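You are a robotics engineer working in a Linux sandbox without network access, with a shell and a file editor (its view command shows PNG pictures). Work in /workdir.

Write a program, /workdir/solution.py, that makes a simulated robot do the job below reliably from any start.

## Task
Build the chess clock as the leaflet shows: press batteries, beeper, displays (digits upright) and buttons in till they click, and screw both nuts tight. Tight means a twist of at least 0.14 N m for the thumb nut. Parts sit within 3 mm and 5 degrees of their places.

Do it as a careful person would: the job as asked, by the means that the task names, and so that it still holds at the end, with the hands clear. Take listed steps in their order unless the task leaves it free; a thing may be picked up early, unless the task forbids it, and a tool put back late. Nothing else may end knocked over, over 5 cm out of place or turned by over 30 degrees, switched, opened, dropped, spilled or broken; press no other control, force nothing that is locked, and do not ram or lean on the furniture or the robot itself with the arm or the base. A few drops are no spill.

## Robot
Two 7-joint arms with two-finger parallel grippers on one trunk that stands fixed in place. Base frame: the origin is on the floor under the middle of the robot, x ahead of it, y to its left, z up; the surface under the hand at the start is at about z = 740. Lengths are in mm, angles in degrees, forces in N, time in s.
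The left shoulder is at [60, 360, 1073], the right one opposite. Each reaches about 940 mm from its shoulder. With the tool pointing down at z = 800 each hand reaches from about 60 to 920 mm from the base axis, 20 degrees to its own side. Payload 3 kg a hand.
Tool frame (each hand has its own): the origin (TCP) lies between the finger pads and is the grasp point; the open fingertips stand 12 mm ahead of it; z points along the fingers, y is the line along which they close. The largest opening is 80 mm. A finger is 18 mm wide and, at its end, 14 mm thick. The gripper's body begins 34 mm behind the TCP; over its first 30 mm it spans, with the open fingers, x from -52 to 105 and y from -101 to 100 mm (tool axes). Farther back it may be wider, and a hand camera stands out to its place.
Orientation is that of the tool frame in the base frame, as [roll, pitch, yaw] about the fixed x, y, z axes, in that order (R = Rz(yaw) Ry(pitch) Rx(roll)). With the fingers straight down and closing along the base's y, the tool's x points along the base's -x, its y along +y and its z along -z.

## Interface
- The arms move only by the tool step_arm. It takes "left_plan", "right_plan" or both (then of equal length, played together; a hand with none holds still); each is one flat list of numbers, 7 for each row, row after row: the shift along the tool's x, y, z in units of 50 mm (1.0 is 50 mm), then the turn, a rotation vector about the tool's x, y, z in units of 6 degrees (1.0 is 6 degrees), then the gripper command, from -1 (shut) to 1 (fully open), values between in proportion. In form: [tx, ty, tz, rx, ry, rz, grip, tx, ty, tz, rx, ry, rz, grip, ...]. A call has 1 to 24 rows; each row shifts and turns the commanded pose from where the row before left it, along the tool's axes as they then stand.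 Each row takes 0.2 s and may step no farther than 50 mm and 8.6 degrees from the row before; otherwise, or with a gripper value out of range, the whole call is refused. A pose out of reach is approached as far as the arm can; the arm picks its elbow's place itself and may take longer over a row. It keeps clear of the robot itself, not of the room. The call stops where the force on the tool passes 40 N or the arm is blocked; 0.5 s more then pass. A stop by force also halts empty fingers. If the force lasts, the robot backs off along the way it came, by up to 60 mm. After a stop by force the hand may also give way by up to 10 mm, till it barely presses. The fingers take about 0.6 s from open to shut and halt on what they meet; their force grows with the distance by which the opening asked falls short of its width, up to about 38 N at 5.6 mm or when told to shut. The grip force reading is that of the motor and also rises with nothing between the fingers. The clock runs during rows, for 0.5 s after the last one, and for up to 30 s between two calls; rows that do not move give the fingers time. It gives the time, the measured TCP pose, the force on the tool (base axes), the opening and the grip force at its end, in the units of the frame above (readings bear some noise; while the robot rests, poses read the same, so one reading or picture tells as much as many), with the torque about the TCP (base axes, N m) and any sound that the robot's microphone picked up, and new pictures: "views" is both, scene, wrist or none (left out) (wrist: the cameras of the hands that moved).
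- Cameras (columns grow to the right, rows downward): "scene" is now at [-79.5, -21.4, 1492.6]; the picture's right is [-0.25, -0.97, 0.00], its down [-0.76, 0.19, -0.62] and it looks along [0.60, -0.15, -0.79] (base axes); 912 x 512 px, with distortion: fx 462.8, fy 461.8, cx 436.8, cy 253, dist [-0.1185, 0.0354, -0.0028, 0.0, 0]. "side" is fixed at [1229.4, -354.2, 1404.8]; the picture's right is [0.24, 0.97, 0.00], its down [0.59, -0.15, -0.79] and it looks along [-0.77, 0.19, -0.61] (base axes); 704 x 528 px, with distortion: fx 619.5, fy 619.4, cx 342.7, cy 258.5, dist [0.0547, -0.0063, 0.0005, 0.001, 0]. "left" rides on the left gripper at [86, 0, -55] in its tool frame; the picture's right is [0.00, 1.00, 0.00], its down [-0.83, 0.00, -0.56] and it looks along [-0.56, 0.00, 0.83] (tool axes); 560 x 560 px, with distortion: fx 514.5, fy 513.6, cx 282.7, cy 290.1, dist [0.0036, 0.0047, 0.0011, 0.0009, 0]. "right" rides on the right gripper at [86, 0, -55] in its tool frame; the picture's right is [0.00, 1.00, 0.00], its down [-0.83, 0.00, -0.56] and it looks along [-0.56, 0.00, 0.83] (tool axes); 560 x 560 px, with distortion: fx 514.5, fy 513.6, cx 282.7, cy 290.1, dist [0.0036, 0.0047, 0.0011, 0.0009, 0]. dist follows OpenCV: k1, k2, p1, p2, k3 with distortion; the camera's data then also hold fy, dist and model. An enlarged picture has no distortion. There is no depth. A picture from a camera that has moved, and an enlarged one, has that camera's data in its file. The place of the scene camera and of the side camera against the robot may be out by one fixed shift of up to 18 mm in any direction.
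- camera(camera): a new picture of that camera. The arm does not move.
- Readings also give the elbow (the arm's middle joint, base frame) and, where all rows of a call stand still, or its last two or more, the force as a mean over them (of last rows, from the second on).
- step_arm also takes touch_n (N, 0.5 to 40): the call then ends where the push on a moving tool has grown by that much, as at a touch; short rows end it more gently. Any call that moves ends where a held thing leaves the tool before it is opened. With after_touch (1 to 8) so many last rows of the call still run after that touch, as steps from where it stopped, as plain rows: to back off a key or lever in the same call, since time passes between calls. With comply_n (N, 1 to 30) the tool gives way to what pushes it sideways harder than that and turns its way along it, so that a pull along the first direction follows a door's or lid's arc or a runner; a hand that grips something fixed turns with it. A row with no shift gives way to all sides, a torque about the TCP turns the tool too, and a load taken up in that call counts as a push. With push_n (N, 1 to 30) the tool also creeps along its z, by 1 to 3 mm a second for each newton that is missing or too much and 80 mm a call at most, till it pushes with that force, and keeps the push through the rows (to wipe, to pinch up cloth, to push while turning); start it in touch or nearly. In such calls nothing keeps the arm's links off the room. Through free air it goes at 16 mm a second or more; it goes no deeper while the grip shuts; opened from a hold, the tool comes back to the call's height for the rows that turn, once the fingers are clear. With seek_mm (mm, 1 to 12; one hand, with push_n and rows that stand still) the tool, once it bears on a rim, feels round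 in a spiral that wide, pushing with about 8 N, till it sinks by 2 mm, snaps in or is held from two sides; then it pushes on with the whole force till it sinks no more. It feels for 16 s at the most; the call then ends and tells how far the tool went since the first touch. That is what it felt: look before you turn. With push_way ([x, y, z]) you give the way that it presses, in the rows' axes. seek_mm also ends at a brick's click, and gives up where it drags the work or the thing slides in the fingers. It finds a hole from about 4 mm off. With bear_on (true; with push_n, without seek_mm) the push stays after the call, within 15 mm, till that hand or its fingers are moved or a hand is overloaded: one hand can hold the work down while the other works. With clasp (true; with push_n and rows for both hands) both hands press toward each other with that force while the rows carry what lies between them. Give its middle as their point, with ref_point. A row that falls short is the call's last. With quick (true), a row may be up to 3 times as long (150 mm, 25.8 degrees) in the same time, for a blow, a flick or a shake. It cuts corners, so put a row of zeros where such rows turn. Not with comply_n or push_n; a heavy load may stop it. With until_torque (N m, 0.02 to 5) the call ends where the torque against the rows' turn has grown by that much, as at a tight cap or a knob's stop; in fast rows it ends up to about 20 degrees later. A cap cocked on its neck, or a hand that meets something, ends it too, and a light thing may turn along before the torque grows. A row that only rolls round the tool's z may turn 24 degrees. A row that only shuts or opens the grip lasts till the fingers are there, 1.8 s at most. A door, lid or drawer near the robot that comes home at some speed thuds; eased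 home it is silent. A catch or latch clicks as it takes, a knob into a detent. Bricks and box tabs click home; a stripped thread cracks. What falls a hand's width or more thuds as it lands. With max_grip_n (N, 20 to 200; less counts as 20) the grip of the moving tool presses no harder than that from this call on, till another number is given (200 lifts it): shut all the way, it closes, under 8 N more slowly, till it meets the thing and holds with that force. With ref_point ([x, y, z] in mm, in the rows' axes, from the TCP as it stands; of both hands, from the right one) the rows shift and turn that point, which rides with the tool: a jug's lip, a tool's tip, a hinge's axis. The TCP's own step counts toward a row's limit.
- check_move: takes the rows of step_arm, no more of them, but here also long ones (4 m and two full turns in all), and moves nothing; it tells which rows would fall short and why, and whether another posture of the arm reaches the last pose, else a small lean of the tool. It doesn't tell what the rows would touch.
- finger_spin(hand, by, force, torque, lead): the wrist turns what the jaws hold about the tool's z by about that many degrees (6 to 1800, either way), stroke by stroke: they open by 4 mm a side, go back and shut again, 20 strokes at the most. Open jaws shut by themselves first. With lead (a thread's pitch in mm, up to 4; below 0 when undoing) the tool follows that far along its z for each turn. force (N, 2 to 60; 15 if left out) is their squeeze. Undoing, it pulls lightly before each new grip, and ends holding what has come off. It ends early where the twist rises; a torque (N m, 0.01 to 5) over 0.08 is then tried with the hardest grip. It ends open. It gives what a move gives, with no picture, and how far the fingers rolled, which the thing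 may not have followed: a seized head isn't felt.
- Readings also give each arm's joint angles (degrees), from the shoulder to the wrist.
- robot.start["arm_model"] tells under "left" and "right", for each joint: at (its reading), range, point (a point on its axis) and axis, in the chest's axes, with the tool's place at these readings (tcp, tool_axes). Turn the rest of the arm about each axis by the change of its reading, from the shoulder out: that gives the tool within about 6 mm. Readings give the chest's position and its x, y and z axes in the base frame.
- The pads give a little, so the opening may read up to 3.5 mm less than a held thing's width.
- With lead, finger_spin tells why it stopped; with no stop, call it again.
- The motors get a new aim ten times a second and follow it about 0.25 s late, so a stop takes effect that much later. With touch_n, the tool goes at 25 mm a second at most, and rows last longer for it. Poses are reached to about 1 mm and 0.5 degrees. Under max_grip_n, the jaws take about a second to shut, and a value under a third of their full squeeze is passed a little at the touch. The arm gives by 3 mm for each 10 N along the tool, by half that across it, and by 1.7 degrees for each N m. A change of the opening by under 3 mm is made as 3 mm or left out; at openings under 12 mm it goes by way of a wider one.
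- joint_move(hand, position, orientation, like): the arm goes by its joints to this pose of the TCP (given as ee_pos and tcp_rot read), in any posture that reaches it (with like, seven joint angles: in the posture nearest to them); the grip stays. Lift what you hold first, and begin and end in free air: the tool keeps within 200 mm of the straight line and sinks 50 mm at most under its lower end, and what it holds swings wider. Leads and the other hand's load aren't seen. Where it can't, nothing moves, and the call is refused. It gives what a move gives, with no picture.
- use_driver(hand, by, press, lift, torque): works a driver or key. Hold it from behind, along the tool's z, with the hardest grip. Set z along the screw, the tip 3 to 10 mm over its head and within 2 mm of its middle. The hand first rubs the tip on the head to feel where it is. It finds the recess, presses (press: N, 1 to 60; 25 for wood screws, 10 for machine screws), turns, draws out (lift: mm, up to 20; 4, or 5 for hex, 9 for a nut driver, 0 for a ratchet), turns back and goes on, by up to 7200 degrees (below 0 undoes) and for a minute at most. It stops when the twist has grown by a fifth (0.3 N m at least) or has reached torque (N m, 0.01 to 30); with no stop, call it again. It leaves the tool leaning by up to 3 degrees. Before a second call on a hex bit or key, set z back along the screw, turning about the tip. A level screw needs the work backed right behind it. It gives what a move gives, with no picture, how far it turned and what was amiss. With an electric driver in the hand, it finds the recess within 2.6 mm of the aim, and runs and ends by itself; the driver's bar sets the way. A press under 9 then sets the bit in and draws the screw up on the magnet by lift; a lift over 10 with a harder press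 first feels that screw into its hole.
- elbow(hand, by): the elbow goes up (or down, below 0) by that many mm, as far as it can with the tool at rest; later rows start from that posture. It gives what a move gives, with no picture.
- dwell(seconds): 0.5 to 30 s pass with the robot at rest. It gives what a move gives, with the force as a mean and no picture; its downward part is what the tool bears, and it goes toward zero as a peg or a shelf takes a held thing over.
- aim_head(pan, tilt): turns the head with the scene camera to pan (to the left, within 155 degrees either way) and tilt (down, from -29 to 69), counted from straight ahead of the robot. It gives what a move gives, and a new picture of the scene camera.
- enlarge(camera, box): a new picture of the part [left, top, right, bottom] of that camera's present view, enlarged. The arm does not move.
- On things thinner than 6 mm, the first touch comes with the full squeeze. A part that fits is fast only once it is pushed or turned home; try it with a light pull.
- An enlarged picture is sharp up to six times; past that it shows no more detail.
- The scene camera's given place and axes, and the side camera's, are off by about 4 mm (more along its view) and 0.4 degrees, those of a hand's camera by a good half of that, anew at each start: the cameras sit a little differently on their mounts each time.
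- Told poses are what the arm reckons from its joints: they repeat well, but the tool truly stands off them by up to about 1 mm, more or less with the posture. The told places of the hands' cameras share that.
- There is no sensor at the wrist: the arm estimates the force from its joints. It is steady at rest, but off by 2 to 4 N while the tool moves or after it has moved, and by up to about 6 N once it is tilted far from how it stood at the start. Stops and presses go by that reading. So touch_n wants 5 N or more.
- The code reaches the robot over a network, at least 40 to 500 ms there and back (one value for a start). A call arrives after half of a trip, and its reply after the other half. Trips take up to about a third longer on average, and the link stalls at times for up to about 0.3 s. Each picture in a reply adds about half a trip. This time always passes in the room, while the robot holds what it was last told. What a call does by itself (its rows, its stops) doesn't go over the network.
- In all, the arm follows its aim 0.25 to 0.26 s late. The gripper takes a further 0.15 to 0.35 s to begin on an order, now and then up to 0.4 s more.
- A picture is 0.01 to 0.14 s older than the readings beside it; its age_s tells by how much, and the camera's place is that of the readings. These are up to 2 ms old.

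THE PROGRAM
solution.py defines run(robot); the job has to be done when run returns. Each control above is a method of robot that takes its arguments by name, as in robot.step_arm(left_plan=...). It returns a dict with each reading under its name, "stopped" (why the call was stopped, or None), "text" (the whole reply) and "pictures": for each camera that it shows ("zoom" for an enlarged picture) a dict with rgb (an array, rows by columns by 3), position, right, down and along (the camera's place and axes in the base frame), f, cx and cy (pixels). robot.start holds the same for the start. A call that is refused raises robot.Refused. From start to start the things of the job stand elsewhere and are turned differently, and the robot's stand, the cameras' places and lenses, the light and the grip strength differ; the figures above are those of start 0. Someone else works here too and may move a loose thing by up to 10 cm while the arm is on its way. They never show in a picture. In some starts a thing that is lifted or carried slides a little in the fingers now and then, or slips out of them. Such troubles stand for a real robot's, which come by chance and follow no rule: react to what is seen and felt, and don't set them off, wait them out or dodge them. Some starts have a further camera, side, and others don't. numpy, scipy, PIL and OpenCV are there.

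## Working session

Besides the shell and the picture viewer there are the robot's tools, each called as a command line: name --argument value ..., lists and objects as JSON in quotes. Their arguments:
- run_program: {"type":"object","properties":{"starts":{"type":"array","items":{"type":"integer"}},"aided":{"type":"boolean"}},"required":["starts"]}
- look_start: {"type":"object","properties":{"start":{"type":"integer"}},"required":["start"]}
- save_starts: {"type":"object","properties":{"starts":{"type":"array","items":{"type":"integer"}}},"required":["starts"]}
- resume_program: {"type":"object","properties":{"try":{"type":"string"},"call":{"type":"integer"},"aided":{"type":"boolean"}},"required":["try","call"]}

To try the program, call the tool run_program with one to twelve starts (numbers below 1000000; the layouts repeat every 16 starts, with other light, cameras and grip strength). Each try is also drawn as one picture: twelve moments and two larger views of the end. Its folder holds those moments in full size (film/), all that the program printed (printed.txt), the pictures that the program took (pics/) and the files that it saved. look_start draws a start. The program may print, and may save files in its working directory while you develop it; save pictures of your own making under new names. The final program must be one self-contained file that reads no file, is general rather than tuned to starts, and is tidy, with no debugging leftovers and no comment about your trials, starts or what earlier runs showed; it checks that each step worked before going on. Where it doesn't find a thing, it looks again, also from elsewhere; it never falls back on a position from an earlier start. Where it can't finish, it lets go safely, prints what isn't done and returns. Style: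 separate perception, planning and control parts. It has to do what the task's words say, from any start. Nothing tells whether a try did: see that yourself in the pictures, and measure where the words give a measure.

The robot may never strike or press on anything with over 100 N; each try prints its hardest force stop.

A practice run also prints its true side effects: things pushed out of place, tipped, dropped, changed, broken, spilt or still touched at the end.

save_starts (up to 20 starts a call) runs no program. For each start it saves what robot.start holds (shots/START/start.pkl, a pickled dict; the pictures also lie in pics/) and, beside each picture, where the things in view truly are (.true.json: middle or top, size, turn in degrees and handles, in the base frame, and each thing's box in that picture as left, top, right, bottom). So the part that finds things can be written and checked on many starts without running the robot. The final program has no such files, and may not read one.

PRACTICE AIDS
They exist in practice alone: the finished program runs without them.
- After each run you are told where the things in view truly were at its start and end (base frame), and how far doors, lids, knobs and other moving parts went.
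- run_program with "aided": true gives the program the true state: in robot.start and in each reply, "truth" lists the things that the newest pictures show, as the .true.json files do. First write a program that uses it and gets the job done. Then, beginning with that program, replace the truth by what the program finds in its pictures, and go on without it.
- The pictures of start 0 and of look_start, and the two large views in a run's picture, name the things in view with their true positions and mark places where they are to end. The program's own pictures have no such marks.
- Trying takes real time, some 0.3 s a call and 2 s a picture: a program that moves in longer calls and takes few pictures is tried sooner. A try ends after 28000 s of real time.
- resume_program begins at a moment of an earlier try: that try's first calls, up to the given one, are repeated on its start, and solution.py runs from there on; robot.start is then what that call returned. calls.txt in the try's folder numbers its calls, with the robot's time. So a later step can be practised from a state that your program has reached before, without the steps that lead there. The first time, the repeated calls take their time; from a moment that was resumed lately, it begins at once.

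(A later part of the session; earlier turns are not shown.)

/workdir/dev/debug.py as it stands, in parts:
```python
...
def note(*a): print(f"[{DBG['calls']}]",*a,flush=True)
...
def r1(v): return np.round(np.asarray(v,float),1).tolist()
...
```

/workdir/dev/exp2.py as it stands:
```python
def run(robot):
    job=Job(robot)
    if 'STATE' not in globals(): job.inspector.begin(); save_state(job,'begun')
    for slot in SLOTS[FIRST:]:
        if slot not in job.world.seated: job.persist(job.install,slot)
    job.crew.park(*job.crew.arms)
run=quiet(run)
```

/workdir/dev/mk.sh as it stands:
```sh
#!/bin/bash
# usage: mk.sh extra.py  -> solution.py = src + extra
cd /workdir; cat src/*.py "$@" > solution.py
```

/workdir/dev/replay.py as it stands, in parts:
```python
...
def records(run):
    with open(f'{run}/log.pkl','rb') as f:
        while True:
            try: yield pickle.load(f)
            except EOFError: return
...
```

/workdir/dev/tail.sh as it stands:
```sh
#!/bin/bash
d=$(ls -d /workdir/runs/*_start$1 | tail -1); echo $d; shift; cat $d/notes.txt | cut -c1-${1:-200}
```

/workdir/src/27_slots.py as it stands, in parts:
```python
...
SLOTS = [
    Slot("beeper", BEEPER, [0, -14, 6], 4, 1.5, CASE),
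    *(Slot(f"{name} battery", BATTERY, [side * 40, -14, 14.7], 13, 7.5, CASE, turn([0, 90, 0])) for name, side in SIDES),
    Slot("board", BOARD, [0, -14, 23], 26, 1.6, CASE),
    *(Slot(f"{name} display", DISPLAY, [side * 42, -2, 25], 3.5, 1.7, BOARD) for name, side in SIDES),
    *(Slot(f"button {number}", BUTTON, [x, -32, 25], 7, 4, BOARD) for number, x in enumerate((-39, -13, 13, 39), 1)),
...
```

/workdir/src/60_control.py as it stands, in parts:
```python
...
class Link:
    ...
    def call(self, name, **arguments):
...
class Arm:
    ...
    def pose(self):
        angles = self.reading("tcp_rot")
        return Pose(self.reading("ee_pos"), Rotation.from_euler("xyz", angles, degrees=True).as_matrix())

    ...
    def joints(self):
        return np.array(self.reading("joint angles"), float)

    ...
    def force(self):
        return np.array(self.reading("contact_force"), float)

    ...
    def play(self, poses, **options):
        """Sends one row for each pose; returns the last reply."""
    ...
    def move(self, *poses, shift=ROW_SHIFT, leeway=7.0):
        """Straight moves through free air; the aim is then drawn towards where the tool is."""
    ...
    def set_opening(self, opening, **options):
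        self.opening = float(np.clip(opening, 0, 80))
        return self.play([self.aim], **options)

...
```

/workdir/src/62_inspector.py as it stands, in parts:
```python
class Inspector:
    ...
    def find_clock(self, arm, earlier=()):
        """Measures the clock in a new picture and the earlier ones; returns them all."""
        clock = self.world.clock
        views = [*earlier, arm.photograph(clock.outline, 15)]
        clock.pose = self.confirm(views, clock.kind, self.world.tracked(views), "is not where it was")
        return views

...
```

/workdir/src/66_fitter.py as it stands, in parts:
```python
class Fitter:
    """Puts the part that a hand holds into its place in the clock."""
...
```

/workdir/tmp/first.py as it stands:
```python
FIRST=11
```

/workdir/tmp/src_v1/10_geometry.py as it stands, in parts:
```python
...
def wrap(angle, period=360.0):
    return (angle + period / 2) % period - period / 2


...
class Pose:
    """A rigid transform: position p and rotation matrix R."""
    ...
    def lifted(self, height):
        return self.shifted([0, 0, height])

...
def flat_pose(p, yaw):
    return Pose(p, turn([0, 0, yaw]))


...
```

```bash
cd /workdir && dev/tail.sh 6 170 | sed -n '/== left nut/,/Traceback/p' | grep -vE "measured|close|grip|frame|File|\^\^|! step_arm" | head -60
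```

```text
[88] == left nut
[88]  pick nut right 4 [501.4, -350.4, 755.0]
[107]  held nut [-0.2, 0.7, 0.1, 0.0, -0.2, 0.0] sup0.84 
[108]  clock [-0.2, 0.2, -0.2, -0.0] sup [0.86]
[110]  held nut [-0.2, 0.7, 0.1, 0.0, -0.2, 0.0] sup0.86 
[111]  clock [0.0, 0.0, -0.1, 0.0] sup [0.86, 0.62]
[115]   feel 6 True [-0.6, -0.5, 7.0] F [1.7, 0.0, 0.5] w 18.6
[117]   feel 6 True [-0.5, -0.7, 4.6] F [-1.7, 0.0, 2.2] w 18.6
[118]     ['fingers rolled: 1080.0', 'strokes: 7']
[119] z [471.4 -82.5 802.5] (-76.0, -150.0)
[120]     ['fingers rolled: 920.0', 'strokes: 6']
[121] z [470.2 -84.5 800.7] (-76.0, 9.0)
[122]    ! finger_spin  the twist at the wrist rose to the torque asked for
[122]     ['fingers rolled: 202.0', 'strokes: 4', 'stopped: the twist at the wrist rose to the torque asked for']
[123] z [470.4 -82.8 799.9] (-78.0, -167.0)
[124]    ! finger_spin  the twist at the wrist rose to the torque asked for
[124]     ['fingers rolled: 2.0', 'strokes: 2', 'stopped: the twist at the wrist rose to the torque asked for']
[125] tq 0.2 [470.5 -82.8 799.8] (-80.0, -177.0) 2.5
[126]    ! finger_spin  the twist at the wrist rose to the torque asked for
[126]     ['fingers rolled: 1.0', 'strokes: 2', 'stopped: the twist at the wrist rose to the torque asked for']
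[127] tq 0.25 [470.6 -82.7 799.7] (-89.0, 177.0) 15.7
[128]    ! finger_spin  the twist at the wrist rose to the torque asked for
[128]     ['fingers rolled: 2.0', 'strokes: 2', 'stopped: the twist at the wrist rose to the torque asked for']
[129] tq 0.3 [470.6 -82.5 799.6] (-94.0, 177.0) 22.1
[131] tq 0.4 [470.5 -82.  797.3] (-98.0, 177.0) 47.5
[143] open 0.1 [47.7, 4.6, 24.4]
[155] open 0.14 [48.0, 48.1, 6.7]
[167] open 0.17 [47.8, 48.2, 23.8]
[179] open 0.2 [48.2, 47.8, 47.9]
[206] steps 0 -0.047 (-97.0, 177.0) 0.7
[235] steps 1 -0.08 (-97.0, 177.0) 33.8
[250] shut 0.25 [47.9, 48.4, 48.3] (-97.0, 176.0)
[263] shut 0.3 [48.2, 48.4, 48.3] (-98.0, 177.0)
[276] shut 0.35 [47.9, 47.9, 48.3] (-98.0, 177.0)
[278] push 12 False -5.2 0.7
Traceback (most recent call last):
```

```bash
cd /workdir && dev/tail.sh 6 260 | grep -E "^\[13[01]\]"; python - <<'E'
import sys; sys.path.insert(0,'dev'); from replay import *
L=list(records('runs/028_start6'))
for n,name,k,r in L[117:132]+L[205:208]+L[234:236]:
    if isinstance(r,dict):
        if 'truth' in r and r['truth']: print(n,[(t['name'],t['centre'],t['yaw'],t['tilt']) for t in r['truth'] if t['name'] in('thumb nut','clock cover')])
        elif 'time_s' in r: print(n,name,r['time_s'],r['right_ee_pos'],r['right_tcp_rot'],r['right_grip_width'],[l for l in r['text'].split('\n') if not l.startswith(('left','right','chest','head p','time_s'))])
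E
```

```text
[130]    ! finger_spin  the grip shut on nothing
[130]     ['fingers rolled: 21.0', 'strokes: 1', 'stopped: the grip shut on nothing']
[131] tq 0.4 [470.5 -82.  797.3] (-98.0, 177.0) 47.5
117 [('clock cover', [520.0, -144.0, 780.0], -77.0, 0), ('thumb nut', [471.0, -80.0, 793.0], 140.0, 0)]
118 [('clock cover', [520.0, -146.0, 780.0], -76.0, 0), ('thumb nut', [471.0, -83.0, 790.0], 134.0, 0)]
119 [('clock cover', [520.0, -146.0, 780.0], -76.0, 0), ('thumb nut', [471.0, -83.0, 790.0], 134.0, 0)]
120 [('clock cover', [519.0, -146.0, 780.0], -76.0, 0), ('thumb nut', [470.0, -83.0, 788.0], -67.0, 0)]
121 [('clock cover', [519.0, -146.0, 780.0], -76.0, 0), ('thumb nut', [470.0, -83.0, 788.0], -67.0, 0)]
122 [('clock cover', [519.0, -145.0, 780.0], -78.0, 0), ('thumb nut', [472.0, -81.0, 788.0], 115.0, 0)]
123 [('clock cover', [519.0, -145.0, 780.0], -78.0, 0), ('thumb nut', [472.0, -81.0, 788.0], 115.0, 0)]
124 [('clock cover', [518.0, -147.0, 780.0], -80.0, 0), ('thumb nut', [474.0, -81.0, 788.0], 103.0, 0)]
125 [('clock cover', [518.0, -147.0, 780.0], -80.0, 0), ('thumb nut', [474.0, -81.0, 788.0], 103.0, 0)]
126 [('clock cover', [510.0, -154.0, 780.0], -89.0, 0), ('thumb nut', [477.0, -81.0, 788.0], 88.0, 0)]
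127 [('clock cover', [510.0, -154.0, 780.0], -89.0, 0), ('thumb nut', [477.0, -81.0, 788.0], 88.0, 0)]
128 [('clock cover', [507.0, -156.0, 780.0], -94.0, 0), ('thumb nut', [479.0, -82.0, 788.0], 83.0, 0)]
129 [('clock cover', [507.0, -156.0, 780.0], -94.0, 0), ('thumb nut', [479.0, -82.0, 788.0], 83.0, 0)]
130 [('clock cover', [510.0, -166.0, 780.0], -98.0, 0), ('thumb nut', [488.0, -89.0, 788.0], 79.0, 0)]
131 [('clock cover', [510.0, -166.0, 780.0], -98.0, 0), ('thumb nut', [488.0, -89.0, 788.0], 79.0, 0)]
205 [('clock cover', [511.0, -170.0, 780.0], -97.0, 0), ('thumb nut', [487.0, -94.0, 788.0], 80.0, 0)]
206 [('clock cover', [511.0, -170.0, 780.0], -97.0, 0), ('thumb nut', [487.0, -94.0, 788.0], 80.0, 0)]
207 [('clock cover', [511.0, -170.0, 780.0], -97.0, 0), ('thumb nut', [487.0, -94.0, 788.0], 80.0, 0)]
234 [('clock cover', [511.0, -171.0, 780.0], -97.0, 0), ('thumb nut', [487.0, -95.0, 788.0], 80.0, 0)]
235 [('clock cover', [511.0, -171.0, 780.0], -97.0, 0), ('thumb nut', [487.0, -95.0, 788.0], 80.0, 0)]
```

```bash
cd /workdir && cat > dev/exp7.py <<'E'
def screw(self,arm):
    L=self.crew.link; load=arm.load; arm.load=None; W=self.world; slot=next(s for s in SLOTS[FIRST:] if s not in W.seated); R0=arm.aim.R
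    def tr():
        T={t['name']:t for t in L.call('camera',camera=arm.name)['truth']}; c,n=T['clock cover'],T['thumb nut']; return c['yaw'],wrap(n['yaw']-c['yaw']),r1(np.array(n['centre'])-arm.pose.p)
    def centre():
        arm.aim=arm.pose; arm.set_opening(36); arm.move(Pose(arm.aim.p,R0)); self.inspector.find_clock(arm)
        arm.move(Pose(W.clock.pose(slot.pose.p+[0,0,18.3]),R0))
    def twist(thr,push):
        centre(); y0=arm.pose.yaw; arm.set_opening(0)
        r=arm.play([arm.aim@flat_pose([0,0,0],3*(i+1)) for i in range(16)],until_torque=thr,push_n=push)
        note('thr',thr,push,'turned %.1f'%wrap(y0-arm.pose.yaw),bool(r['stopped']),'z',arm.pose.p[2],'F',arm.force[2],'j7',arm.joints[6],tr())
    for i in range(8):
        reply=L.call("finger_spin",hand=arm.name,by=1080,force=15,torque=0.2,lead=0.8); arm.aim,arm.opening=arm.pose,arm.width; note('z',arm.pose.p,tr())
        if reply["stopped"]: break
    for thr in (.25,.3,.35,.4,.45,.5,.6,.8,1.2): twist(thr,12)
    arm.set_opening(30); arm.move(arm.aim.lifted(25),shift=6); raise SystemError
Fitter.screw=screw
E
dev/mk.sh dev/debug.py tmp/first.py dev/exp7.py dev/exp2.py; python -c "import solution"
```

```text
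(no output)
```

run_program --starts '[6]' --aided true

```text
start 6: the program ran to its end; ended at 640 s after 245 calls; force stops 0; side effects: clock nut is still touched; picture: runs/029_start6/film.png
truly, at the start (base frame, mm): clock case middle [518.0, -144.0, 764.0], turned -76.0 degrees; circuit board middle [703.0, -155.0, 747.0], turned 83.0 degrees; rocker bar middle [539.0, -336.0, 760.0], turned -89.0 degrees; clock cover middle [649.0, -347.0, 754.0], turned -89.0 degrees; white plunger middle [478.0, -449.0, 766.0], turned -143.0 degrees; black plunger middle [500.0, -619.0, 758.0], turned 124.0 degrees; battery middle [665.0, -16.0, 747.0], turned 89.0 degrees; battery middle [402.0, -111.0, 747.0], turned -24.0 degrees; beeper middle [475.0, 115.0, 755.0], turned -39.0 degrees; clock display middle [407.0, -36.0, 747.0], turned 72.0 degrees; clock display middle [650.0, 180.0, 755.0], turned 36.0 degrees; push button middle [740.0, -338.0, 746.0], turned 143.0 degrees; push button middle [625.0, -167.0, 746.0], turned 57.0 degrees; push button middle [415.0, -189.0, 746.0], turned 172.0 degrees; push button middle [639.0, -492.0, 746.0], turned 179.0 degrees; thumb nut middle [501.0, -350.0, 755.0], turned 68.0 degrees
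truly, at the end (base frame, mm): clock case middle [556.0, -115.0, 813.0], turned -106.0 degrees; circuit board middle [703.0, -155.0, 747.0], turned 83.0 degrees; rocker bar middle [539.0, -336.0, 760.0], turned -89.0 degrees; clock cover middle [555.0, -125.0, 825.0], turned -106.0 degrees; white plunger middle [478.0, -449.0, 766.0], turned -143.0 degrees; black plunger middle [500.0, -619.0, 758.0], turned 124.0 degrees; battery middle [665.0, -16.0, 747.0], turned 89.0 degrees; battery middle [402.0, -111.0, 747.0], turned -24.0 degrees; beeper middle [475.0, 115.0, 755.0], turned -39.0 degrees; clock display middle [407.0, -36.0, 747.0], turned 72.0 degrees; clock display middle [650.0, 180.0, 755.0], turned 36.0 degrees; push button middle [740.0, -338.0, 746.0], turned 143.0 degrees; push button middle [625.0, -167.0, 746.0], turned 57.0 degrees; push button middle [415.0, -189.0, 746.0], turned 172.0 degrees; push button middle [639.0, -492.0, 746.0], turned 179.0 degrees; thumb nut middle [538.0, -68.0, 879.0], turned -1.0 degrees
  File "solution.py", line 2367, in persist
    raise Setback("too many setbacks")
<run_path>.Setback: too many setbacks
```

```bash
cd /workdir && dev/tail.sh 6 170 | sed -n '/== left nut/,/Traceback/p' | grep -vE "measured|close|frame|File|\^\^|  clock" | head -60
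```

```text
[88] == left nut
[88]  pick nut right 4 [501.6, -350.5, 755.0]
[103]  grip right nut 18.6 at [-0.3, 0.0, 18.4] err [0.3, 0.1, 0.1, -0.1, 0.1, 0.4]
[107]  held nut [0.0, 0.6, -0.1, 0.1, -0.1, 0.0] sup0.86 
[110]  held nut [0.0, 0.6, -0.1, 0.1, -0.1, 0.0] sup0.87 
[115]   feel 6 True [0.2, -0.4, 4.3] F [0.1, 0.8, 0.8] w 18.6
[116]     ['fingers rolled: 1080.0', 'strokes: 7']
[117] z [469.2 -83.1 803.3] (-76.0, -147.0, [-0.2, 1.1, -13.3])
[118]     ['fingers rolled: 910.0', 'strokes: 6']
[119] z [468.  -83.5 802. ] (-75.0, 19.0, [0.0, 0.5, -14.0])
[120]     ['fingers rolled: 388.0', 'strokes: 8']
[121] z [466.7 -83.  803.3] (-76.0, -165.0, [1.3, 3.0, -15.3])
[122]     ['fingers rolled: 441.0', 'strokes: 8']
[123] z [471.5 -79.8 803.6] (-79.0, -168.0, [-0.5, 0.8, -15.6])
[124]    ! finger_spin  the twist at the wrist rose to the torque asked for
[124]     ['fingers rolled: 408.0', 'strokes: 7', 'stopped: the twist at the wrist rose to the torque asked for']
[125] z [470.9 -79.7 804.9] (-79.0, -170.0, [0.1, -0.3, -16.9])
[132] thr 0.25 12 turned 2.2 True z 798.8 F 0.6 j7 -43.9 (-79.0, -172.0, [0.1, 0.5, -10.8])
[139] thr 0.3 12 turned 1.2 True z 798.9 F -0.5 j7 -44.8 (-80.0, -174.0, [-0.6, 0.2, -10.9])
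[146] thr 0.35 12 turned 5.7 True z 798.8 F 0.2 j7 -40.7 (-80.0, -178.0, [-0.3, 0.0, -10.8])
[153] thr 0.4 12 turned 3.9 True z 798.5 F -0.5 j7 -42.4 (-80.0, -178.0, [-0.3, 0.1, -10.5])
[160] thr 0.45 12 turned 4.8 True z 798.2 F 0.0 j7 -41.1 (-81.0, -178.0, [-0.7, -0.2, -10.2])
[167] thr 0.5 12 turned 47.2 False z 796.6 F 10.2 j7 -4.4 (-81.0, 178.0, [-1.9, -1.6, -8.6])
[174] thr 0.6 12 turned 47.4 False z 795.0 F 11.7 j7 -4.2 (-84.0, 175.0, [-1.8, -1.3, -7.0])
[181] thr 0.8 12 turned 47.6 False z 793.1 F 12.4 j7 -3.9 (-83.0, 140.0, [-1.8, -0.8, -5.1])
[188] thr 1.2 12 turned 47.2 False z 792.9 F 12.4 j7 -3.5 (-83.0, 107.0, [-1.9, -1.2, -4.9])
Setback: the right arm fell short of its aim.
[199] == left nut
[199]  pick nut right 9 [472.0, -76.4, 795.0]
[214]  grip right nut 18.9 at [-0.2, 0.0, 18.4] err [0.2, 0.4, 0.1, 0.1, 0.2, -0.1]
[225] == left nut
[225]  pick nut right 9 [479.4, -56.1, 788.0]
[240]  grip right nut 18.6 at [-0.5, 0.0, 18.1] err [0.6, -0.1, 0.4, 0.3, -0.4, -0.2]
[244]  held nut [-2.1, -0.3, -0.7, -0.0, 0.5, 0.0] sup0.39 
Setback: the clock is not where it was.
Traceback (most recent call last):
```

```bash
cd /workdir && wc -l src/*.py && cat src/00_head.py src/60_control.py
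```

```text
    16 src/00_head.py
   105 src/10_geometry.py
   187 src/20_shape.py
   189 src/25_parts.py
    46 src/26_kinds.py
    33 src/27_slots.py
    76 src/28_palette.py
   251 src/30_view.py
   175 src/32_search.py
    39 src/34_calibrate.py
   222 src/36_world.py
    90 src/50_kin.py
    86 src/52_grasps.py
   252 src/54_planner.py
   231 src/60_control.py
   146 src/62_inspector.py
    99 src/64_handler.py
    73 src/66_fitter.py
    53 src/70_job.py
  2369 total
"""Builds the chess clock of the leaflet with a two-armed robot.

Lengths are in mm, angles in degrees, forces in N.  The file has five parts: geometry,
shapes (what the parts look like), perception, planning and control; the job itself is
at the end.
"""

import copy
import functools
import itertools

import cv2
import numpy as np
from scipy.spatial.transform import Rotation


# ======================================================================================
# Control: the arms and their cameras
# ======================================================================================


class Setback(Exception):
    """A step did not work out; it may be tried again."""


class Hemmed(Setback):
    """There is no room for the fingers round a thing."""

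    def __init__(self, thing):
        super().__init__(f"the {thing.kind.name} is hemmed in")
        self.thing = thing


class Link:
    """Calls the robot and keeps its newest readings."""

    def __init__(self, robot):
        self.robot = robot
        self.readings = dict(robot.start)
        self.sounds = []

    def call(self, name, **arguments):
        try:
            reply = getattr(self.robot, name)(**arguments)
        except self.robot.Refused as refusal:
            raise Setback(f"{name} was refused: {refusal}") from None
        self.readings.update(reply)
        if reply.get("heard"):
            self.sounds.append(str(reply["heard"]))
        return reply


class Arm:
    """One arm with its gripper and its camera."""

    ROW_SHIFT, ROW_TURN, CALL_ROWS = 45.0, 8.0, 24

    def __init__(self, link, name):
        self.link, self.name = link, name
        start = link.readings
        chest = Pose(start["chest position"], np.array(start["chest axes"], float).T)
        self.kinematics = Kinematics(start["arm_model"][name], chest)
        self.side = 1.0 if name == "left" else -1.0
        self.aim = self.pose                # the commanded pose, from which rows are counted
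        self.opening = min(self.width, 80.0)
        self.lens = View(start["pictures"][name])
        self.told_mount = self.pose.inverse() @ self.lens.told
        self.correction, self.palette = Pose(), None
        self.load = None

    def reading(self, what):
        return self.link.readings[f"{self.name}_{what}"]

    @property
    def pose(self):
        angles = self.reading("tcp_rot")
        return Pose(self.reading("ee_pos"), Rotation.from_euler("xyz", angles, degrees=True).as_matrix())

    @property
    def joints(self):
        return np.array(self.reading("joint angles"), float)

    @property
    def width(self):
        return float(self.reading("grip_width"))

    @property
    def force(self):
        return np.array(self.reading("contact_force"), float)

    @property
    def lag(self):
        """How far the tool is from its aim, in mm and degrees together."""
        return float(np.linalg.norm(self.aim.offset_from(self.pose)))

    @property
    def mount(self):
        """The camera's pose in the tool frame."""
        return self.told_mount @ self.correction

    def play(self, poses, **options):
        """Sends one row for each pose; returns the last reply."""
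        reply = None
        for first in range(0, len(poses), self.CALL_ROWS):
            plan = []
            for pose in poses[first:first + self.CALL_ROWS]:
                step = self.aim.inverse() @ pose
                plan += [*step.p / 50, *turn_of(step.R) / 6, self.opening / 40 - 1]
                self.aim = pose
            try:
                reply = self.link.call("step_arm", **{f"{self.name}_plan": [float(v) for v in plan]}, **options)
            except Setback:
                self.aim = self.pose
                raise
            if reply["stopped"]:
                self.aim = self.pose
                break
        return reply

    def rows_along(self, poses, shift=ROW_SHIFT):
        """Poses one row apart that lead from the present aim through the given ones."""
        rows, last = [], self.aim
        for pose in poses:
            step = pose.offset_from(last)
            count = int(max(np.linalg.norm(step[:3]) / shift, np.linalg.norm(step[3:]) / self.ROW_TURN)) + 1
            rows += [last.towards(pose, (index + 1) / count) for index in range(count)]
            last = pose
        return rows

    def move(self, *poses, shift=ROW_SHIFT, leeway=7.0):
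        """Straight moves through free air; the aim is then drawn towards where the tool is."""
        reply = self.play(self.rows_along(poses, shift))
        lag = self.lag
        self.aim = self.aim.towards(self.pose, 0.6 if lag < 7 else 1.0)
        if reply["stopped"]:
            raise Setback(f"the {self.name} arm was stopped: {reply['stopped']}")
        if lag > leeway:
            raise Setback(f"the {self.name} arm fell short of its aim")

    def glide(self, pose, way):
        """Comes to a pose slowly and along a direction, which leaves the least error in the joints."""
        self.move(pose.shifted(-12 * way), shift=15)
        self.move(pose.shifted(-5 * way), shift=1.2)
        self.move(pose, shift=1.0)

    def feel(self, shift, force, pace=2.0):
        """Moves by that shift, or till the push has grown by that force; tells whether it has."""
        start, way = self.aim, unit(shift)
        reply = self.play(self.rows_along([start.shifted(shift)], pace), touch_n=force)
        if "row's line" in (reply["stopped"] or ""):
            self.aim = start.shifted(way * ((self.pose.p - start.p) @ way))
        elif reply["stopped"]:
            raise Setback(f"the {self.name} arm was stopped: {reply['stopped']}")
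        return bool(reply["stopped"])

    def height_over(self, pose):
        return float(self.pose.p[2] - pose.p[2])

    def swing(self, pose, joints):
        """A move by the joints into the given posture."""
        angles = Rotation.from_matrix(pose.R).as_euler("xyz", degrees=True)
        reply = self.link.call("joint_move", hand=self.name, position=pose.p.tolist(),
                               orientation=angles.tolist(), like=joints.tolist())
        self.aim = self.pose if reply["stopped"] else pose
        if reply["stopped"]:
            raise Setback(f"the {self.name} arm was stopped: {reply['stopped']}")

    def set_opening(self, opening, **options):
        self.opening = float(np.clip(opening, 0, 80))
        return self.play([self.aim], **options)

    def screens(self, pose):
        """What hides things from the hand camera."""
        held = [(self.load.kind.shape, pose @ self.load.pose)] if self.load else []
        return [(fingers_shape(round(self.width)), pose), *held]

    def preview(self, pose):
        """The hand camera's view, but for its picture, with the tool at that pose."""
        self.lens.camera, self.lens.screens = pose @ self.mount, self.screens(pose)
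        return self.lens

    def photograph(self, points=None, margin=0.0):
        """A picture of the hand camera, enlarged to the given points and margin (mm) round them."""
        box = None if points is None else zoom_box(self.preview(self.pose), np.atleast_2d(points), margin)
        if box is None:
            picture = self.link.call("camera", camera=self.name)["pictures"][self.name]
        else:
            picture = self.link.call("enlarge", camera=self.name, box=box)["pictures"]["zoom"]
        view = View(picture, self.correction, self.palette)
        view.screens, self.palette = self.screens(self.pose), view.palette
        return view


def zoom_box(view, points, margin):
    """A box of the view's own proportions round the points; None if it is nearly the whole view."""
    pixels = view.project(points)
    spare = margin * view.scale(points.mean(0))
    low = np.clip(pixels.min(0) - spare, 0, view.size)
    high = np.clip(pixels.max(0) + spare, 0, view.size)
    share = max(((high - low) / view.size).max(), 1 / 5)
    if share > 0.88:
        return None
    half = view.size * share / 2
    middle = np.clip((low + high) / 2, half, view.size - half)
    return [int(round(v)) for v in (*(middle - half), *(middle + half))]


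def viewing_pose(arm, point, yaw, lean, distance):
    """The tool pose that puts the point in the middle of the hand camera's picture."""
    axes = tool_axes(yaw, lean)
    return Pose(np.asarray(point, float) - axes @ arm.mount([0, 0, distance]), axes)


class Crew:
    """Both arms, moved so that they keep clear of each other and of what is on the table."""

    def __init__(self, link, world):
        self.link, self.world = link, world
        self.arms = [Arm(link, name) for name in ("left", "right")]

    def planner(self, lenient=False):
        return Planner(self.world, self.arms, lenient)

    def travel(self, arm, goal, alone=True):
        """Takes the hand up, across and down to a pose; the other arm makes way first."""
        if alone:
            self.park(self.planner().other(arm))
        joints = arm.kinematics.posture(goal)
        if joints is None:
            raise Setback(f"the {arm.name} arm cannot reach its goal")
        *way, above, goal = self.planner().route(arm, goal, joints)
        arm.move(*way, leeway=np.inf)
        high = way[-1].lifted(50)
        wanted = arm.kinematics.settle(high, joints)
        if wanted is not None and (arm.lag > 5 or np.abs(arm.joints - wanted).max() > 30):
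            arm.aim = arm.pose
            arm.move(arm.pose.lifted(50))
            arm.swing(high, wanted)
        arm.move(above, goal)

    def park(self, *arms):
        for arm in arms:
            rest = Pose([430, arm.side * 550 - 50, TABLE_Z + 260], tool_axes(0))
            if np.linalg.norm(rest.offset_from(arm.pose)) > 10:
                self.travel(arm, rest, alone=False)
```

```bash
cd /workdir && cat src/36_world.py src/62_inspector.py
```

```text
class Thing:
    """Something on the table; doubt is how far (mm) its pose may be out."""

    def __init__(self, kind, pose, doubt=2.0):
        self.kind, self.pose, self.doubt = kind, pose, doubt

    @property
    def centre(self):
        return self.pose(self.kind.middle)

    @property
    def outline(self):
        return self.pose(self.kind.shape.corners)

    @property
    def screen(self):
        return self.kind.shape, self.pose

    def distance(self, points):
        return self.kind.shape.distance(self.pose.inverse()(np.atleast_2d(points)))

    def heights(self, points):
        """How far over the table its top is at each point's place; zero beside it."""
        inverse, down = self.pose.inverse(), -self.pose.R[2:]
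        drops = [self.kind.shape.entries(inverse([x, y, TABLE_Z + 100]), down).min() for x, y, _ in points]
        return np.maximum(100 - np.array(drops), 0)


class World:
    """What is known of the table: its outline, the things on it and how far the clock is built."""

    LEAST_SCORE = 0.5

    def __init__(self):
        self.outline = None
        self.things = []
        self.clock = Thing(CASE, Pose())    # its kind grows with each part that goes in
        self.held = []                      # the things in the hands
        self.seated = {}                    # slot: the part's pose in the case's frame

    def of_kind(self, *kinds):
        return [thing for thing in self.things if thing.kind in kinds]

    def others(self, *skipped):
        return [thing for thing in self.things if thing not in skipped]

    def unseen(self, kind):
        """How many things of a kind are neither known on the table, nor held, nor in the clock."""
        return kind.count - sum(known.kind is kind for known in [*self.things, *self.held, *self.seated])

    def assembly(self, slots, shape):
        """The shape with the parts of these slots added, in the case's frame."""
        for slot in slots:
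            shape.include(slot.kind.shape, self.seated[slot])
        return shape

    def seat(self, slot, pose):
        """Takes a part into the clock's shape, or with no pose out of it again."""
        self.seated[slot] = pose
        if pose is None:
            del self.seated[slot]
        self.clock.kind = Kind("clock", self.assembly(self.seated, case_shape())) if self.seated else CASE

    def floors(self, view, pixel, skipped=None):
        """The heights of the table, trays and large parts on which a thing at this pixel may lie."""
        levels = np.arange(0.0, 60.0, 4.0)
        points = np.array([view.at_height(pixel, TABLE_Z + height + 10) for height in levels])
        trays, parts = np.zeros((2, len(levels)))
        for thing in self.others(skipped):
            if thing.kind in TRAYS:
                trays = np.maximum(trays, np.minimum(thing.heights(points), TRAY_HEIGHT))
            elif thing.kind.large and thing.kind is not LEAFLET:
                parts = np.maximum(parts, thing.heights(points))
        raised = parts[(parts > 0) & (np.abs(parts - levels) < 4)]
        return TABLE_Z + np.unique(np.r_[trays[:4], raised].round())

    def find_table(self, view):
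        colours = ColourMap(view, 3.0)
        blue = (colours.shares[..., COLOURS.index("table")] > 0.5).astype(np.uint8)
        _, labels, stats, _ = cv2.connectedComponentsWithStats(
            cv2.morphologyEx(blue, cv2.MORPH_OPEN, np.ones((3, 3), np.uint8)))
        points = view.at_height(colours.pixels[labels == 1 + stats[1:, 4].argmax()], TABLE_Z)
        self.outline = cv2.convexHull(points[:, :2].astype(np.float32))[:, 0]

    def table_map(self, view, pitch, known=()):
        """A colour map of the table alone, without the view's screens and the known things."""
        colours = ColourMap(view, pitch)
        points = view.at_height(colours.pixels, TABLE_Z + 5)
        for a, b in zip(self.outline, np.roll(self.outline, -1, axis=0)):
            colours.open &= (points[..., :2] - a) @ [a[1] - b[1], b[0] - a[0]] >= 0
        for shape, pose in view.screens:
            colours.strike(shape, pose, margin=5)
        for thing in known:
            strike_thing(colours, thing)
        return colours

    def find_leaflet(self, view):
        blobs = self.table_map(view, 3.0).blobs(["white"], 12000)
        sightings = [best_near(view, LEAFLET, pixel, TABLE_Z, 220, range(-132, -47, 6)) for pixel, _ in blobs]
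        return best_of(sightings, 1, 0.4)

    def find(self, colours, kind):
        """Adds the unseen things of a kind that show in what the colour map leaves open."""
        sightings, view = [], colours.view
        least_area = 0.06 * kind.span ** 2 / (1 + 2 * (kind is ROCKER))
        for pixel, size in colours.blobs([kind.shape.colour], least_area) if self.unseen(kind) > 0 else ():
            reach = max(0.3 * kind.span, min(size / 2, kind.span) - 0.2 * kind.span)
            sightings += [best_near(view, kind, pixel, floor, reach) for floor in self.floors(view, pixel)]
        for found in best_of(sightings, self.unseen(kind), self.LEAST_SCORE - 0.1 * kind.large):
            thing = self.clock if kind is self.clock.kind else Thing(kind, found.pose)
            thing.pose, thing.doubt = found.pose, 2.0
            self.things.append(thing)
            strike_thing(colours, thing)

    def survey(self, wide, close):
        """Finds everything anew in a wide and a close picture of the whole table."""
        self.find_table(wide)
        self.things = [Thing(LEAFLET, found.pose, 8.0) for found in self.find_leaflet(wide)]
        colours = self.table_map(close, 1.3, self.things)
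        for kind in [*TRAYS, self.clock.kind, *PARTS]:
            self.find(colours, kind)

    def sight(self, view, thing, reach):
        """The thing's best sighting near where it is believed to be, if that is good enough."""
        pixel = view.project(thing.centre)
        rivals = [settled(view, thing.kind, thing.pose)]
        if reach:
            rivals += [best_near(view, thing.kind, pixel, floor, reach) for floor in self.floors(view, pixel, thing)]
        return next(iter(best_of(rivals, 1, self.LEAST_SCORE - 0.1)), None)

    def measured(self, views, thing):
        """A thing's pose from several views: flat on its floor, unless they speak against it."""
        kind, shape = thing.kind, thing.kind.shape
        rough = fit(views, shape, thing.pose, [8, 8, 8, ASKEW, ASKEW, 10], stages_for(kind))
        free = best_refined(views, shape, [thing.pose, rough], [2, 2, 2, 1 + kind.sway, 1 + kind.sway, 3])
        free = right_way_round(views, kind, free)
        flat = refine(views, shape, grounded(kind, free), [1.5, 1.5, 0.4, 0.05, 0.05, 2])
        return flat if edge_support(views, shape, flat) > 0.93 * edge_support(views, shape, free) else free

    def tracked(self, views):
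        """The clock's pose, which may have been pushed or turned a little since it was last seen."""
        kind, pose, spread = self.clock.kind, self.clock.pose, [2, 2, 0.4, 0.05, 0.05, 2]
        rough = fit(views, kind.shape, pose, resting_spread(kind, kind.sway), stages_for(kind))
        pose = best_refined(views, kind.shape, [grounded(CASE, pose), grounded(CASE, rough)], spread)
        if edge_support(views, kind.shape, pose) < 0.45:
            found = best_near(views[0], kind, views[0].project(self.clock.centre), TABLE_Z, 50)
            if found:
                return best_refined(views, kind.shape, [pose, grounded(CASE, found.pose)], spread)
        return pose

    def guided_frame(self, views, base):
        """The case's frame, shifted by as much as the part of that kind sits off its place."""
        if base is CASE:
            return self.clock.pose
        guides = self.assembly([slot for slot in self.seated if base in (slot.kind, slot.base)], Shape("red", 2.0))
        views = [view.screened([(CASE.shape, self.clock.pose)]) for view in views]
        return refine(views, guides, self.clock.pose, [0.6, 0.6, 0.3, 0.1, 0.1, 0.4])


def grounded(kind, pose):
    """The nearest pose in which a thing lies flat on the table or on a tray."""
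    rest = min(kind.rests, key=lambda rest: abs(rest.tilt - pose.tilt) + abs(rest.p[2] + TABLE_Z - pose.p[2]) / 10)
    floor = TABLE_Z + TRAY_HEIGHT * (pose.p[2] - rest.p[2] > TABLE_Z + TRAY_HEIGHT / 2)
    axis = 2 if 1 < rest.tilt < 179 else 0
    return flat_pose([*pose.p[:2], floor], heading(pose.R[:, axis]) - heading(rest.R[:, axis])) @ rest


def best_refined(views, shape, guesses, spread):
    poses = [refine(views, shape, guess, spread) for guess in guesses]
    return max(poses, key=lambda pose: edge_support(views, shape, pose))


def right_way_round(views, kind, pose):
    """Of a pose and its twin, the one that the thing's marks speak for."""
    def evidence(pose):
        if kind is BUTTON:
            return groove_depth(views, pose)
        return np.mean([mark_support(view, kind.shape, pose) for view in views])

    if kind.twin is None:
        return pose
    return max((refine(views, kind.shape, rival, [1, 1, 1, 1, 1, 2]) for rival in (pose, pose @ kind.twin)), key=evidence)


def groove_depth(views, pose):
    """How much darker than its surroundings the line is where a button's groove should be."""
    depths = []
    for view in views:
        facing = heading(pose.inverse()(view.camera.p))
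        band = [[6.5 * level(facing + angle) + (GROOVE_Z + z) * Z_AXIS for angle in range(-40, 41, 8)]
                for z in np.arange(-2.5, 2.55, 0.1)]
        profile = tints(sample(view.smooth, view.project(pose(band))))[..., 2].mean(1)
        depths.append(((profile[:-12] + profile[12:]) / 2 - profile[6:-6]).max())
    return float(np.mean(depths))


def held_pose(view, shape, gripped):
    """A thing's pose in the fingers, from a view in the tool frame, and whether it has slid there."""
    firm = refine([view], shape, gripped, [0.8, 0.4, 0.4, 0.3, 0.8, 0.3])
    slid = best_refined([view], shape, [gripped.lifted(sag) for sag in (-4, 0, 4)], [2.5, 0.4, 2.5, 0.3, 5, 0.3])
    if edge_support([view], shape, slid) > 1.15 * edge_support([view], shape, firm) + 0.03:
        return slid, True
    return firm, False


def strike_thing(colours, thing):
    if thing.kind is LEAFLET:
        colours.strike(*thing.screen, margin=6)
    else:
        colours.strike(*thing.screen, ("wood", "red", "green") if thing.kind.large else ())


def best_of(sightings, count, least):
    """The best so many of the sightings that are good enough and lie apart."""
    kept = []
    for sighting in sorted(filter(None, sightings), key=lambda sighting: -sighting.score):
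        apart = all(np.linalg.norm(sighting.centre - other.centre) > 11 for other in kept)
        if sighting.score >= least and apart:
            kept.append(sighting)
    return kept[:count]


class Inspector:
    """Takes the cameras to where they are needed and keeps the world up to date."""

    HEAD_AIM = {"pan": -6, "tilt": 47}
    WORK_AREA = np.array(list(itertools.product((330, 1000), (-740, 620), [TABLE_Z])))
    STANCES = [(0, 25, 300), (0, 0, 200), (-75, 0, 220), (75, 0, 220), (-40, 20, 220), (40, 20, 220), (0, 38, 200)]
    LEAST_SUPPORT = 0.2

    def __init__(self, crew):
        self.crew, self.link, self.world = crew, crew.link, crew.world
        self.head_correction = Pose()

    def head_views(self):
        """A wide picture of the scene camera, and a close one of the table made of enlarged parts."""
        self.crew.park(*self.crew.arms)
        wide = View(self.link.call("aim_head", **self.HEAD_AIM)["pictures"]["scene"], self.head_correction)
        pixels = wide.project(self.WORK_AREA).clip(0, wide.size)
        low, high, size = pixels.min(0), pixels.max(0), np.round(wide.size * 0.28)
        starts = [np.linspace(a, b - step, int((b - a) / (step - 12)) + 1) for a, b, step in zip(low, high, size)]
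        boxes = [np.r_[corner, corner + size].astype(int).tolist() for corner in map(np.round, itertools.product(*starts))]
        tiles = [self.link.call("enlarge", camera="scene", box=box)["pictures"]["zoom"] for box in boxes]
        return wide, View(stitched(tiles), self.head_correction, wide.palette)

    def survey(self):
        views = self.head_views()
        self.world.survey(*views)
        if self.world.clock not in self.world.things:
            raise Setback("the case is not to be seen")
        return views

    def begin(self):
        """Finds everything, and the errors of the cameras with it."""
        world = self.world
        wide, close = self.survey()
        seen = world.clock.pose
        for arm in self.crew.arms:
            self.calibrate_hand(arm)
        shift = world.clock.pose.p - seen.p
        close.camera = close.camera.shifted(shift)
        targets = [(CASE.shape, world.clock.pose, [0.2, 0.2, 0.2, 0.05, 0.05, 0.05])]
        targets += [(thing.kind.shape, thing.pose.shifted(shift), [10, 10, 0.3, 0.1, 0.1, 3])
                    for thing in world.of_kind(COVER, *TRAYS)]
        self.head_correction, _ = calibrate([close], targets, 12)
        for view in (wide, close):
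            view.camera = view.told @ self.head_correction
        world.survey(wide, close)

    def calibrate_hand(self, arm):
        """Finds the hand camera's error from pictures of the case from many sides."""
        clock, views = self.world.clock, []
        for yaw, lean, distance in self.STANCES:
            outward = clock.centre - arm.kinematics.shoulder
            pose = viewing_pose(arm, clock.centre, heading(outward) + yaw, lean, distance)
            poses = (pose.shifted(-back * level(heading(outward))) for back in (0, 30, 60))
            pose = next((pose for pose in poses if self.crew.planner().stance(arm, pose, 80) < 12), None)
            if pose:
                self.crew.travel(arm, pose)
                views.append(arm.photograph())
                if len(views) == 1:
                    self.resight(views[0], clock, 40)
        if len(views) < 3:
            raise Setback(f"the {arm.name} hand cannot get a good look at the case")
        target = clock.kind.shape, grounded(CASE, clock.pose), [10, 10, 0.05, 0.03, 0.03, 10]
        correction, (pose,) = calibrate(views, [target], 3)
        if min(edge_support([view], clock.kind.shape, pose) for view in views) < 0.3:
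            raise Setback("the pictures of the case do not agree")
        arm.correction, clock.pose, clock.doubt = correction, pose, 0.5

    def resight(self, view, thing, reach):
        sighting = self.world.sight(view, thing, reach)
        if sighting is None:
            raise Setback(f"the {thing.kind.name} is not where it was")
        thing.pose = sighting.pose

    def pictures(self, arm, poses, points, margin):
        views = []
        for pose in poses:
            arm.move(pose)
            views.append(arm.photograph(points, margin))
        return views

    def confirm(self, views, kind, pose, failure):
        if edge_support(views, kind.shape, pose) < self.LEAST_SUPPORT:
            raise Setback(f"the {kind.name} {failure}")
        return pose

    def look_over(self, arm, thing):
        """Finds a thing and its neighbours anew from some way off, and measures it from two sides."""
        world = self.world
        view = arm.photograph(thing.outline, 70)
        self.resight(view, thing, 12 + 0.05 * thing.kind.span)
        for other in world.others(thing, *world.of_kind(LEAFLET)):
            if other.distance(thing.centre)[0] < 70 and view.shows(other.pose(other.kind.shape.points)).mean() > 0.25:
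                sighting = world.sight(view, other, 0)
                if sighting:
                    other.pose, other.doubt = sighting.pose, 0.5
        views = self.pictures(arm, self.crew.planner().both_sides(arm, arm.aim), thing.outline, 10)
        thing.pose = self.confirm(views, thing.kind, world.measured(views, thing), "is not where it was")
        thing.doubt = 0.5

    def look_closely(self, arm, thing):
        """Measures a thing once more, from just above it."""
        views = [arm.photograph(thing.outline, 8)]
        pose = refine(views, thing.kind.shape, thing.pose, [1, 1, 0.25, 0.2, 0.2, 1])
        thing.pose = self.confirm(views, thing.kind, pose, "is not where it was")

    def check_load(self, arm):
        """Measures how a thing sits in the fingers."""
        load = arm.load
        view = arm.photograph((arm.pose @ load.pose)(load.kind.shape.corners), 8)
        view.camera, view.screens = arm.mount, arm.screens(Pose())[:1]
        pose, slid = held_pose(view, load.kind.shape, load.gripped)
        load.pose = rolled(load.kind, pose, Z_AXIS, X_AXIS)
        if slid:
            load.gripped = load.pose
        self.confirm([view], load.kind, pose, "does not sit in the fingers as it did")

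    def look_across(self, taker, giver):
        """The pose of the giver's load as the taker's camera sees it."""
        kind, believed = giver.load.kind, giver.pose @ giver.load.pose
        sides = [taker.aim.shifted(taker.aim.R[:, 1] * shift) for shift in (35, -35, 0)]
        views = [view.screened(giver.screens(giver.pose)[:1])
                 for view in self.pictures(taker, sides, believed(kind.shape.corners), 10)]
        pose = refine(views, kind.shape, believed, [1.5, 1.5, 1.5, 0.7, 0.7, 0.7])
        return self.confirm(views, kind, pose, f"does not show in the {giver.name} hand")

    def find_clock(self, arm, earlier=()):
        """Measures the clock in a new picture and the earlier ones; returns them all."""
        clock = self.world.clock
        views = [*earlier, arm.photograph(clock.outline, 15)]
        clock.pose = self.confirm(views, clock.kind, self.world.tracked(views), "is not where it was")
        return views

    def check_seat(self, arm, slot, place):
        """Takes the part just let go of into the clock if it sits in its place; tells whether it does."""
        world, clock, shape = self.world, self.world.clock, slot.kind.shape
        planner, rest = self.crew.planner(), clock.kind.shape
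        arm.opening = 80
        views = self.pictures(arm, planner.both_sides(arm, arm.aim.lifted(60)), clock.outline, 15)
        world.seat(slot, place)
        clock.pose = world.tracked(views)
        views = [view.screened([(rest, clock.pose)]) for view in views]
        pose = refine(views, shape, clock.pose @ place, [1, 1, 1.5, 1.5, 1.5, 1])
        return clock.pose.inverse() @ pose, edge_support(views, shape, pose)
```

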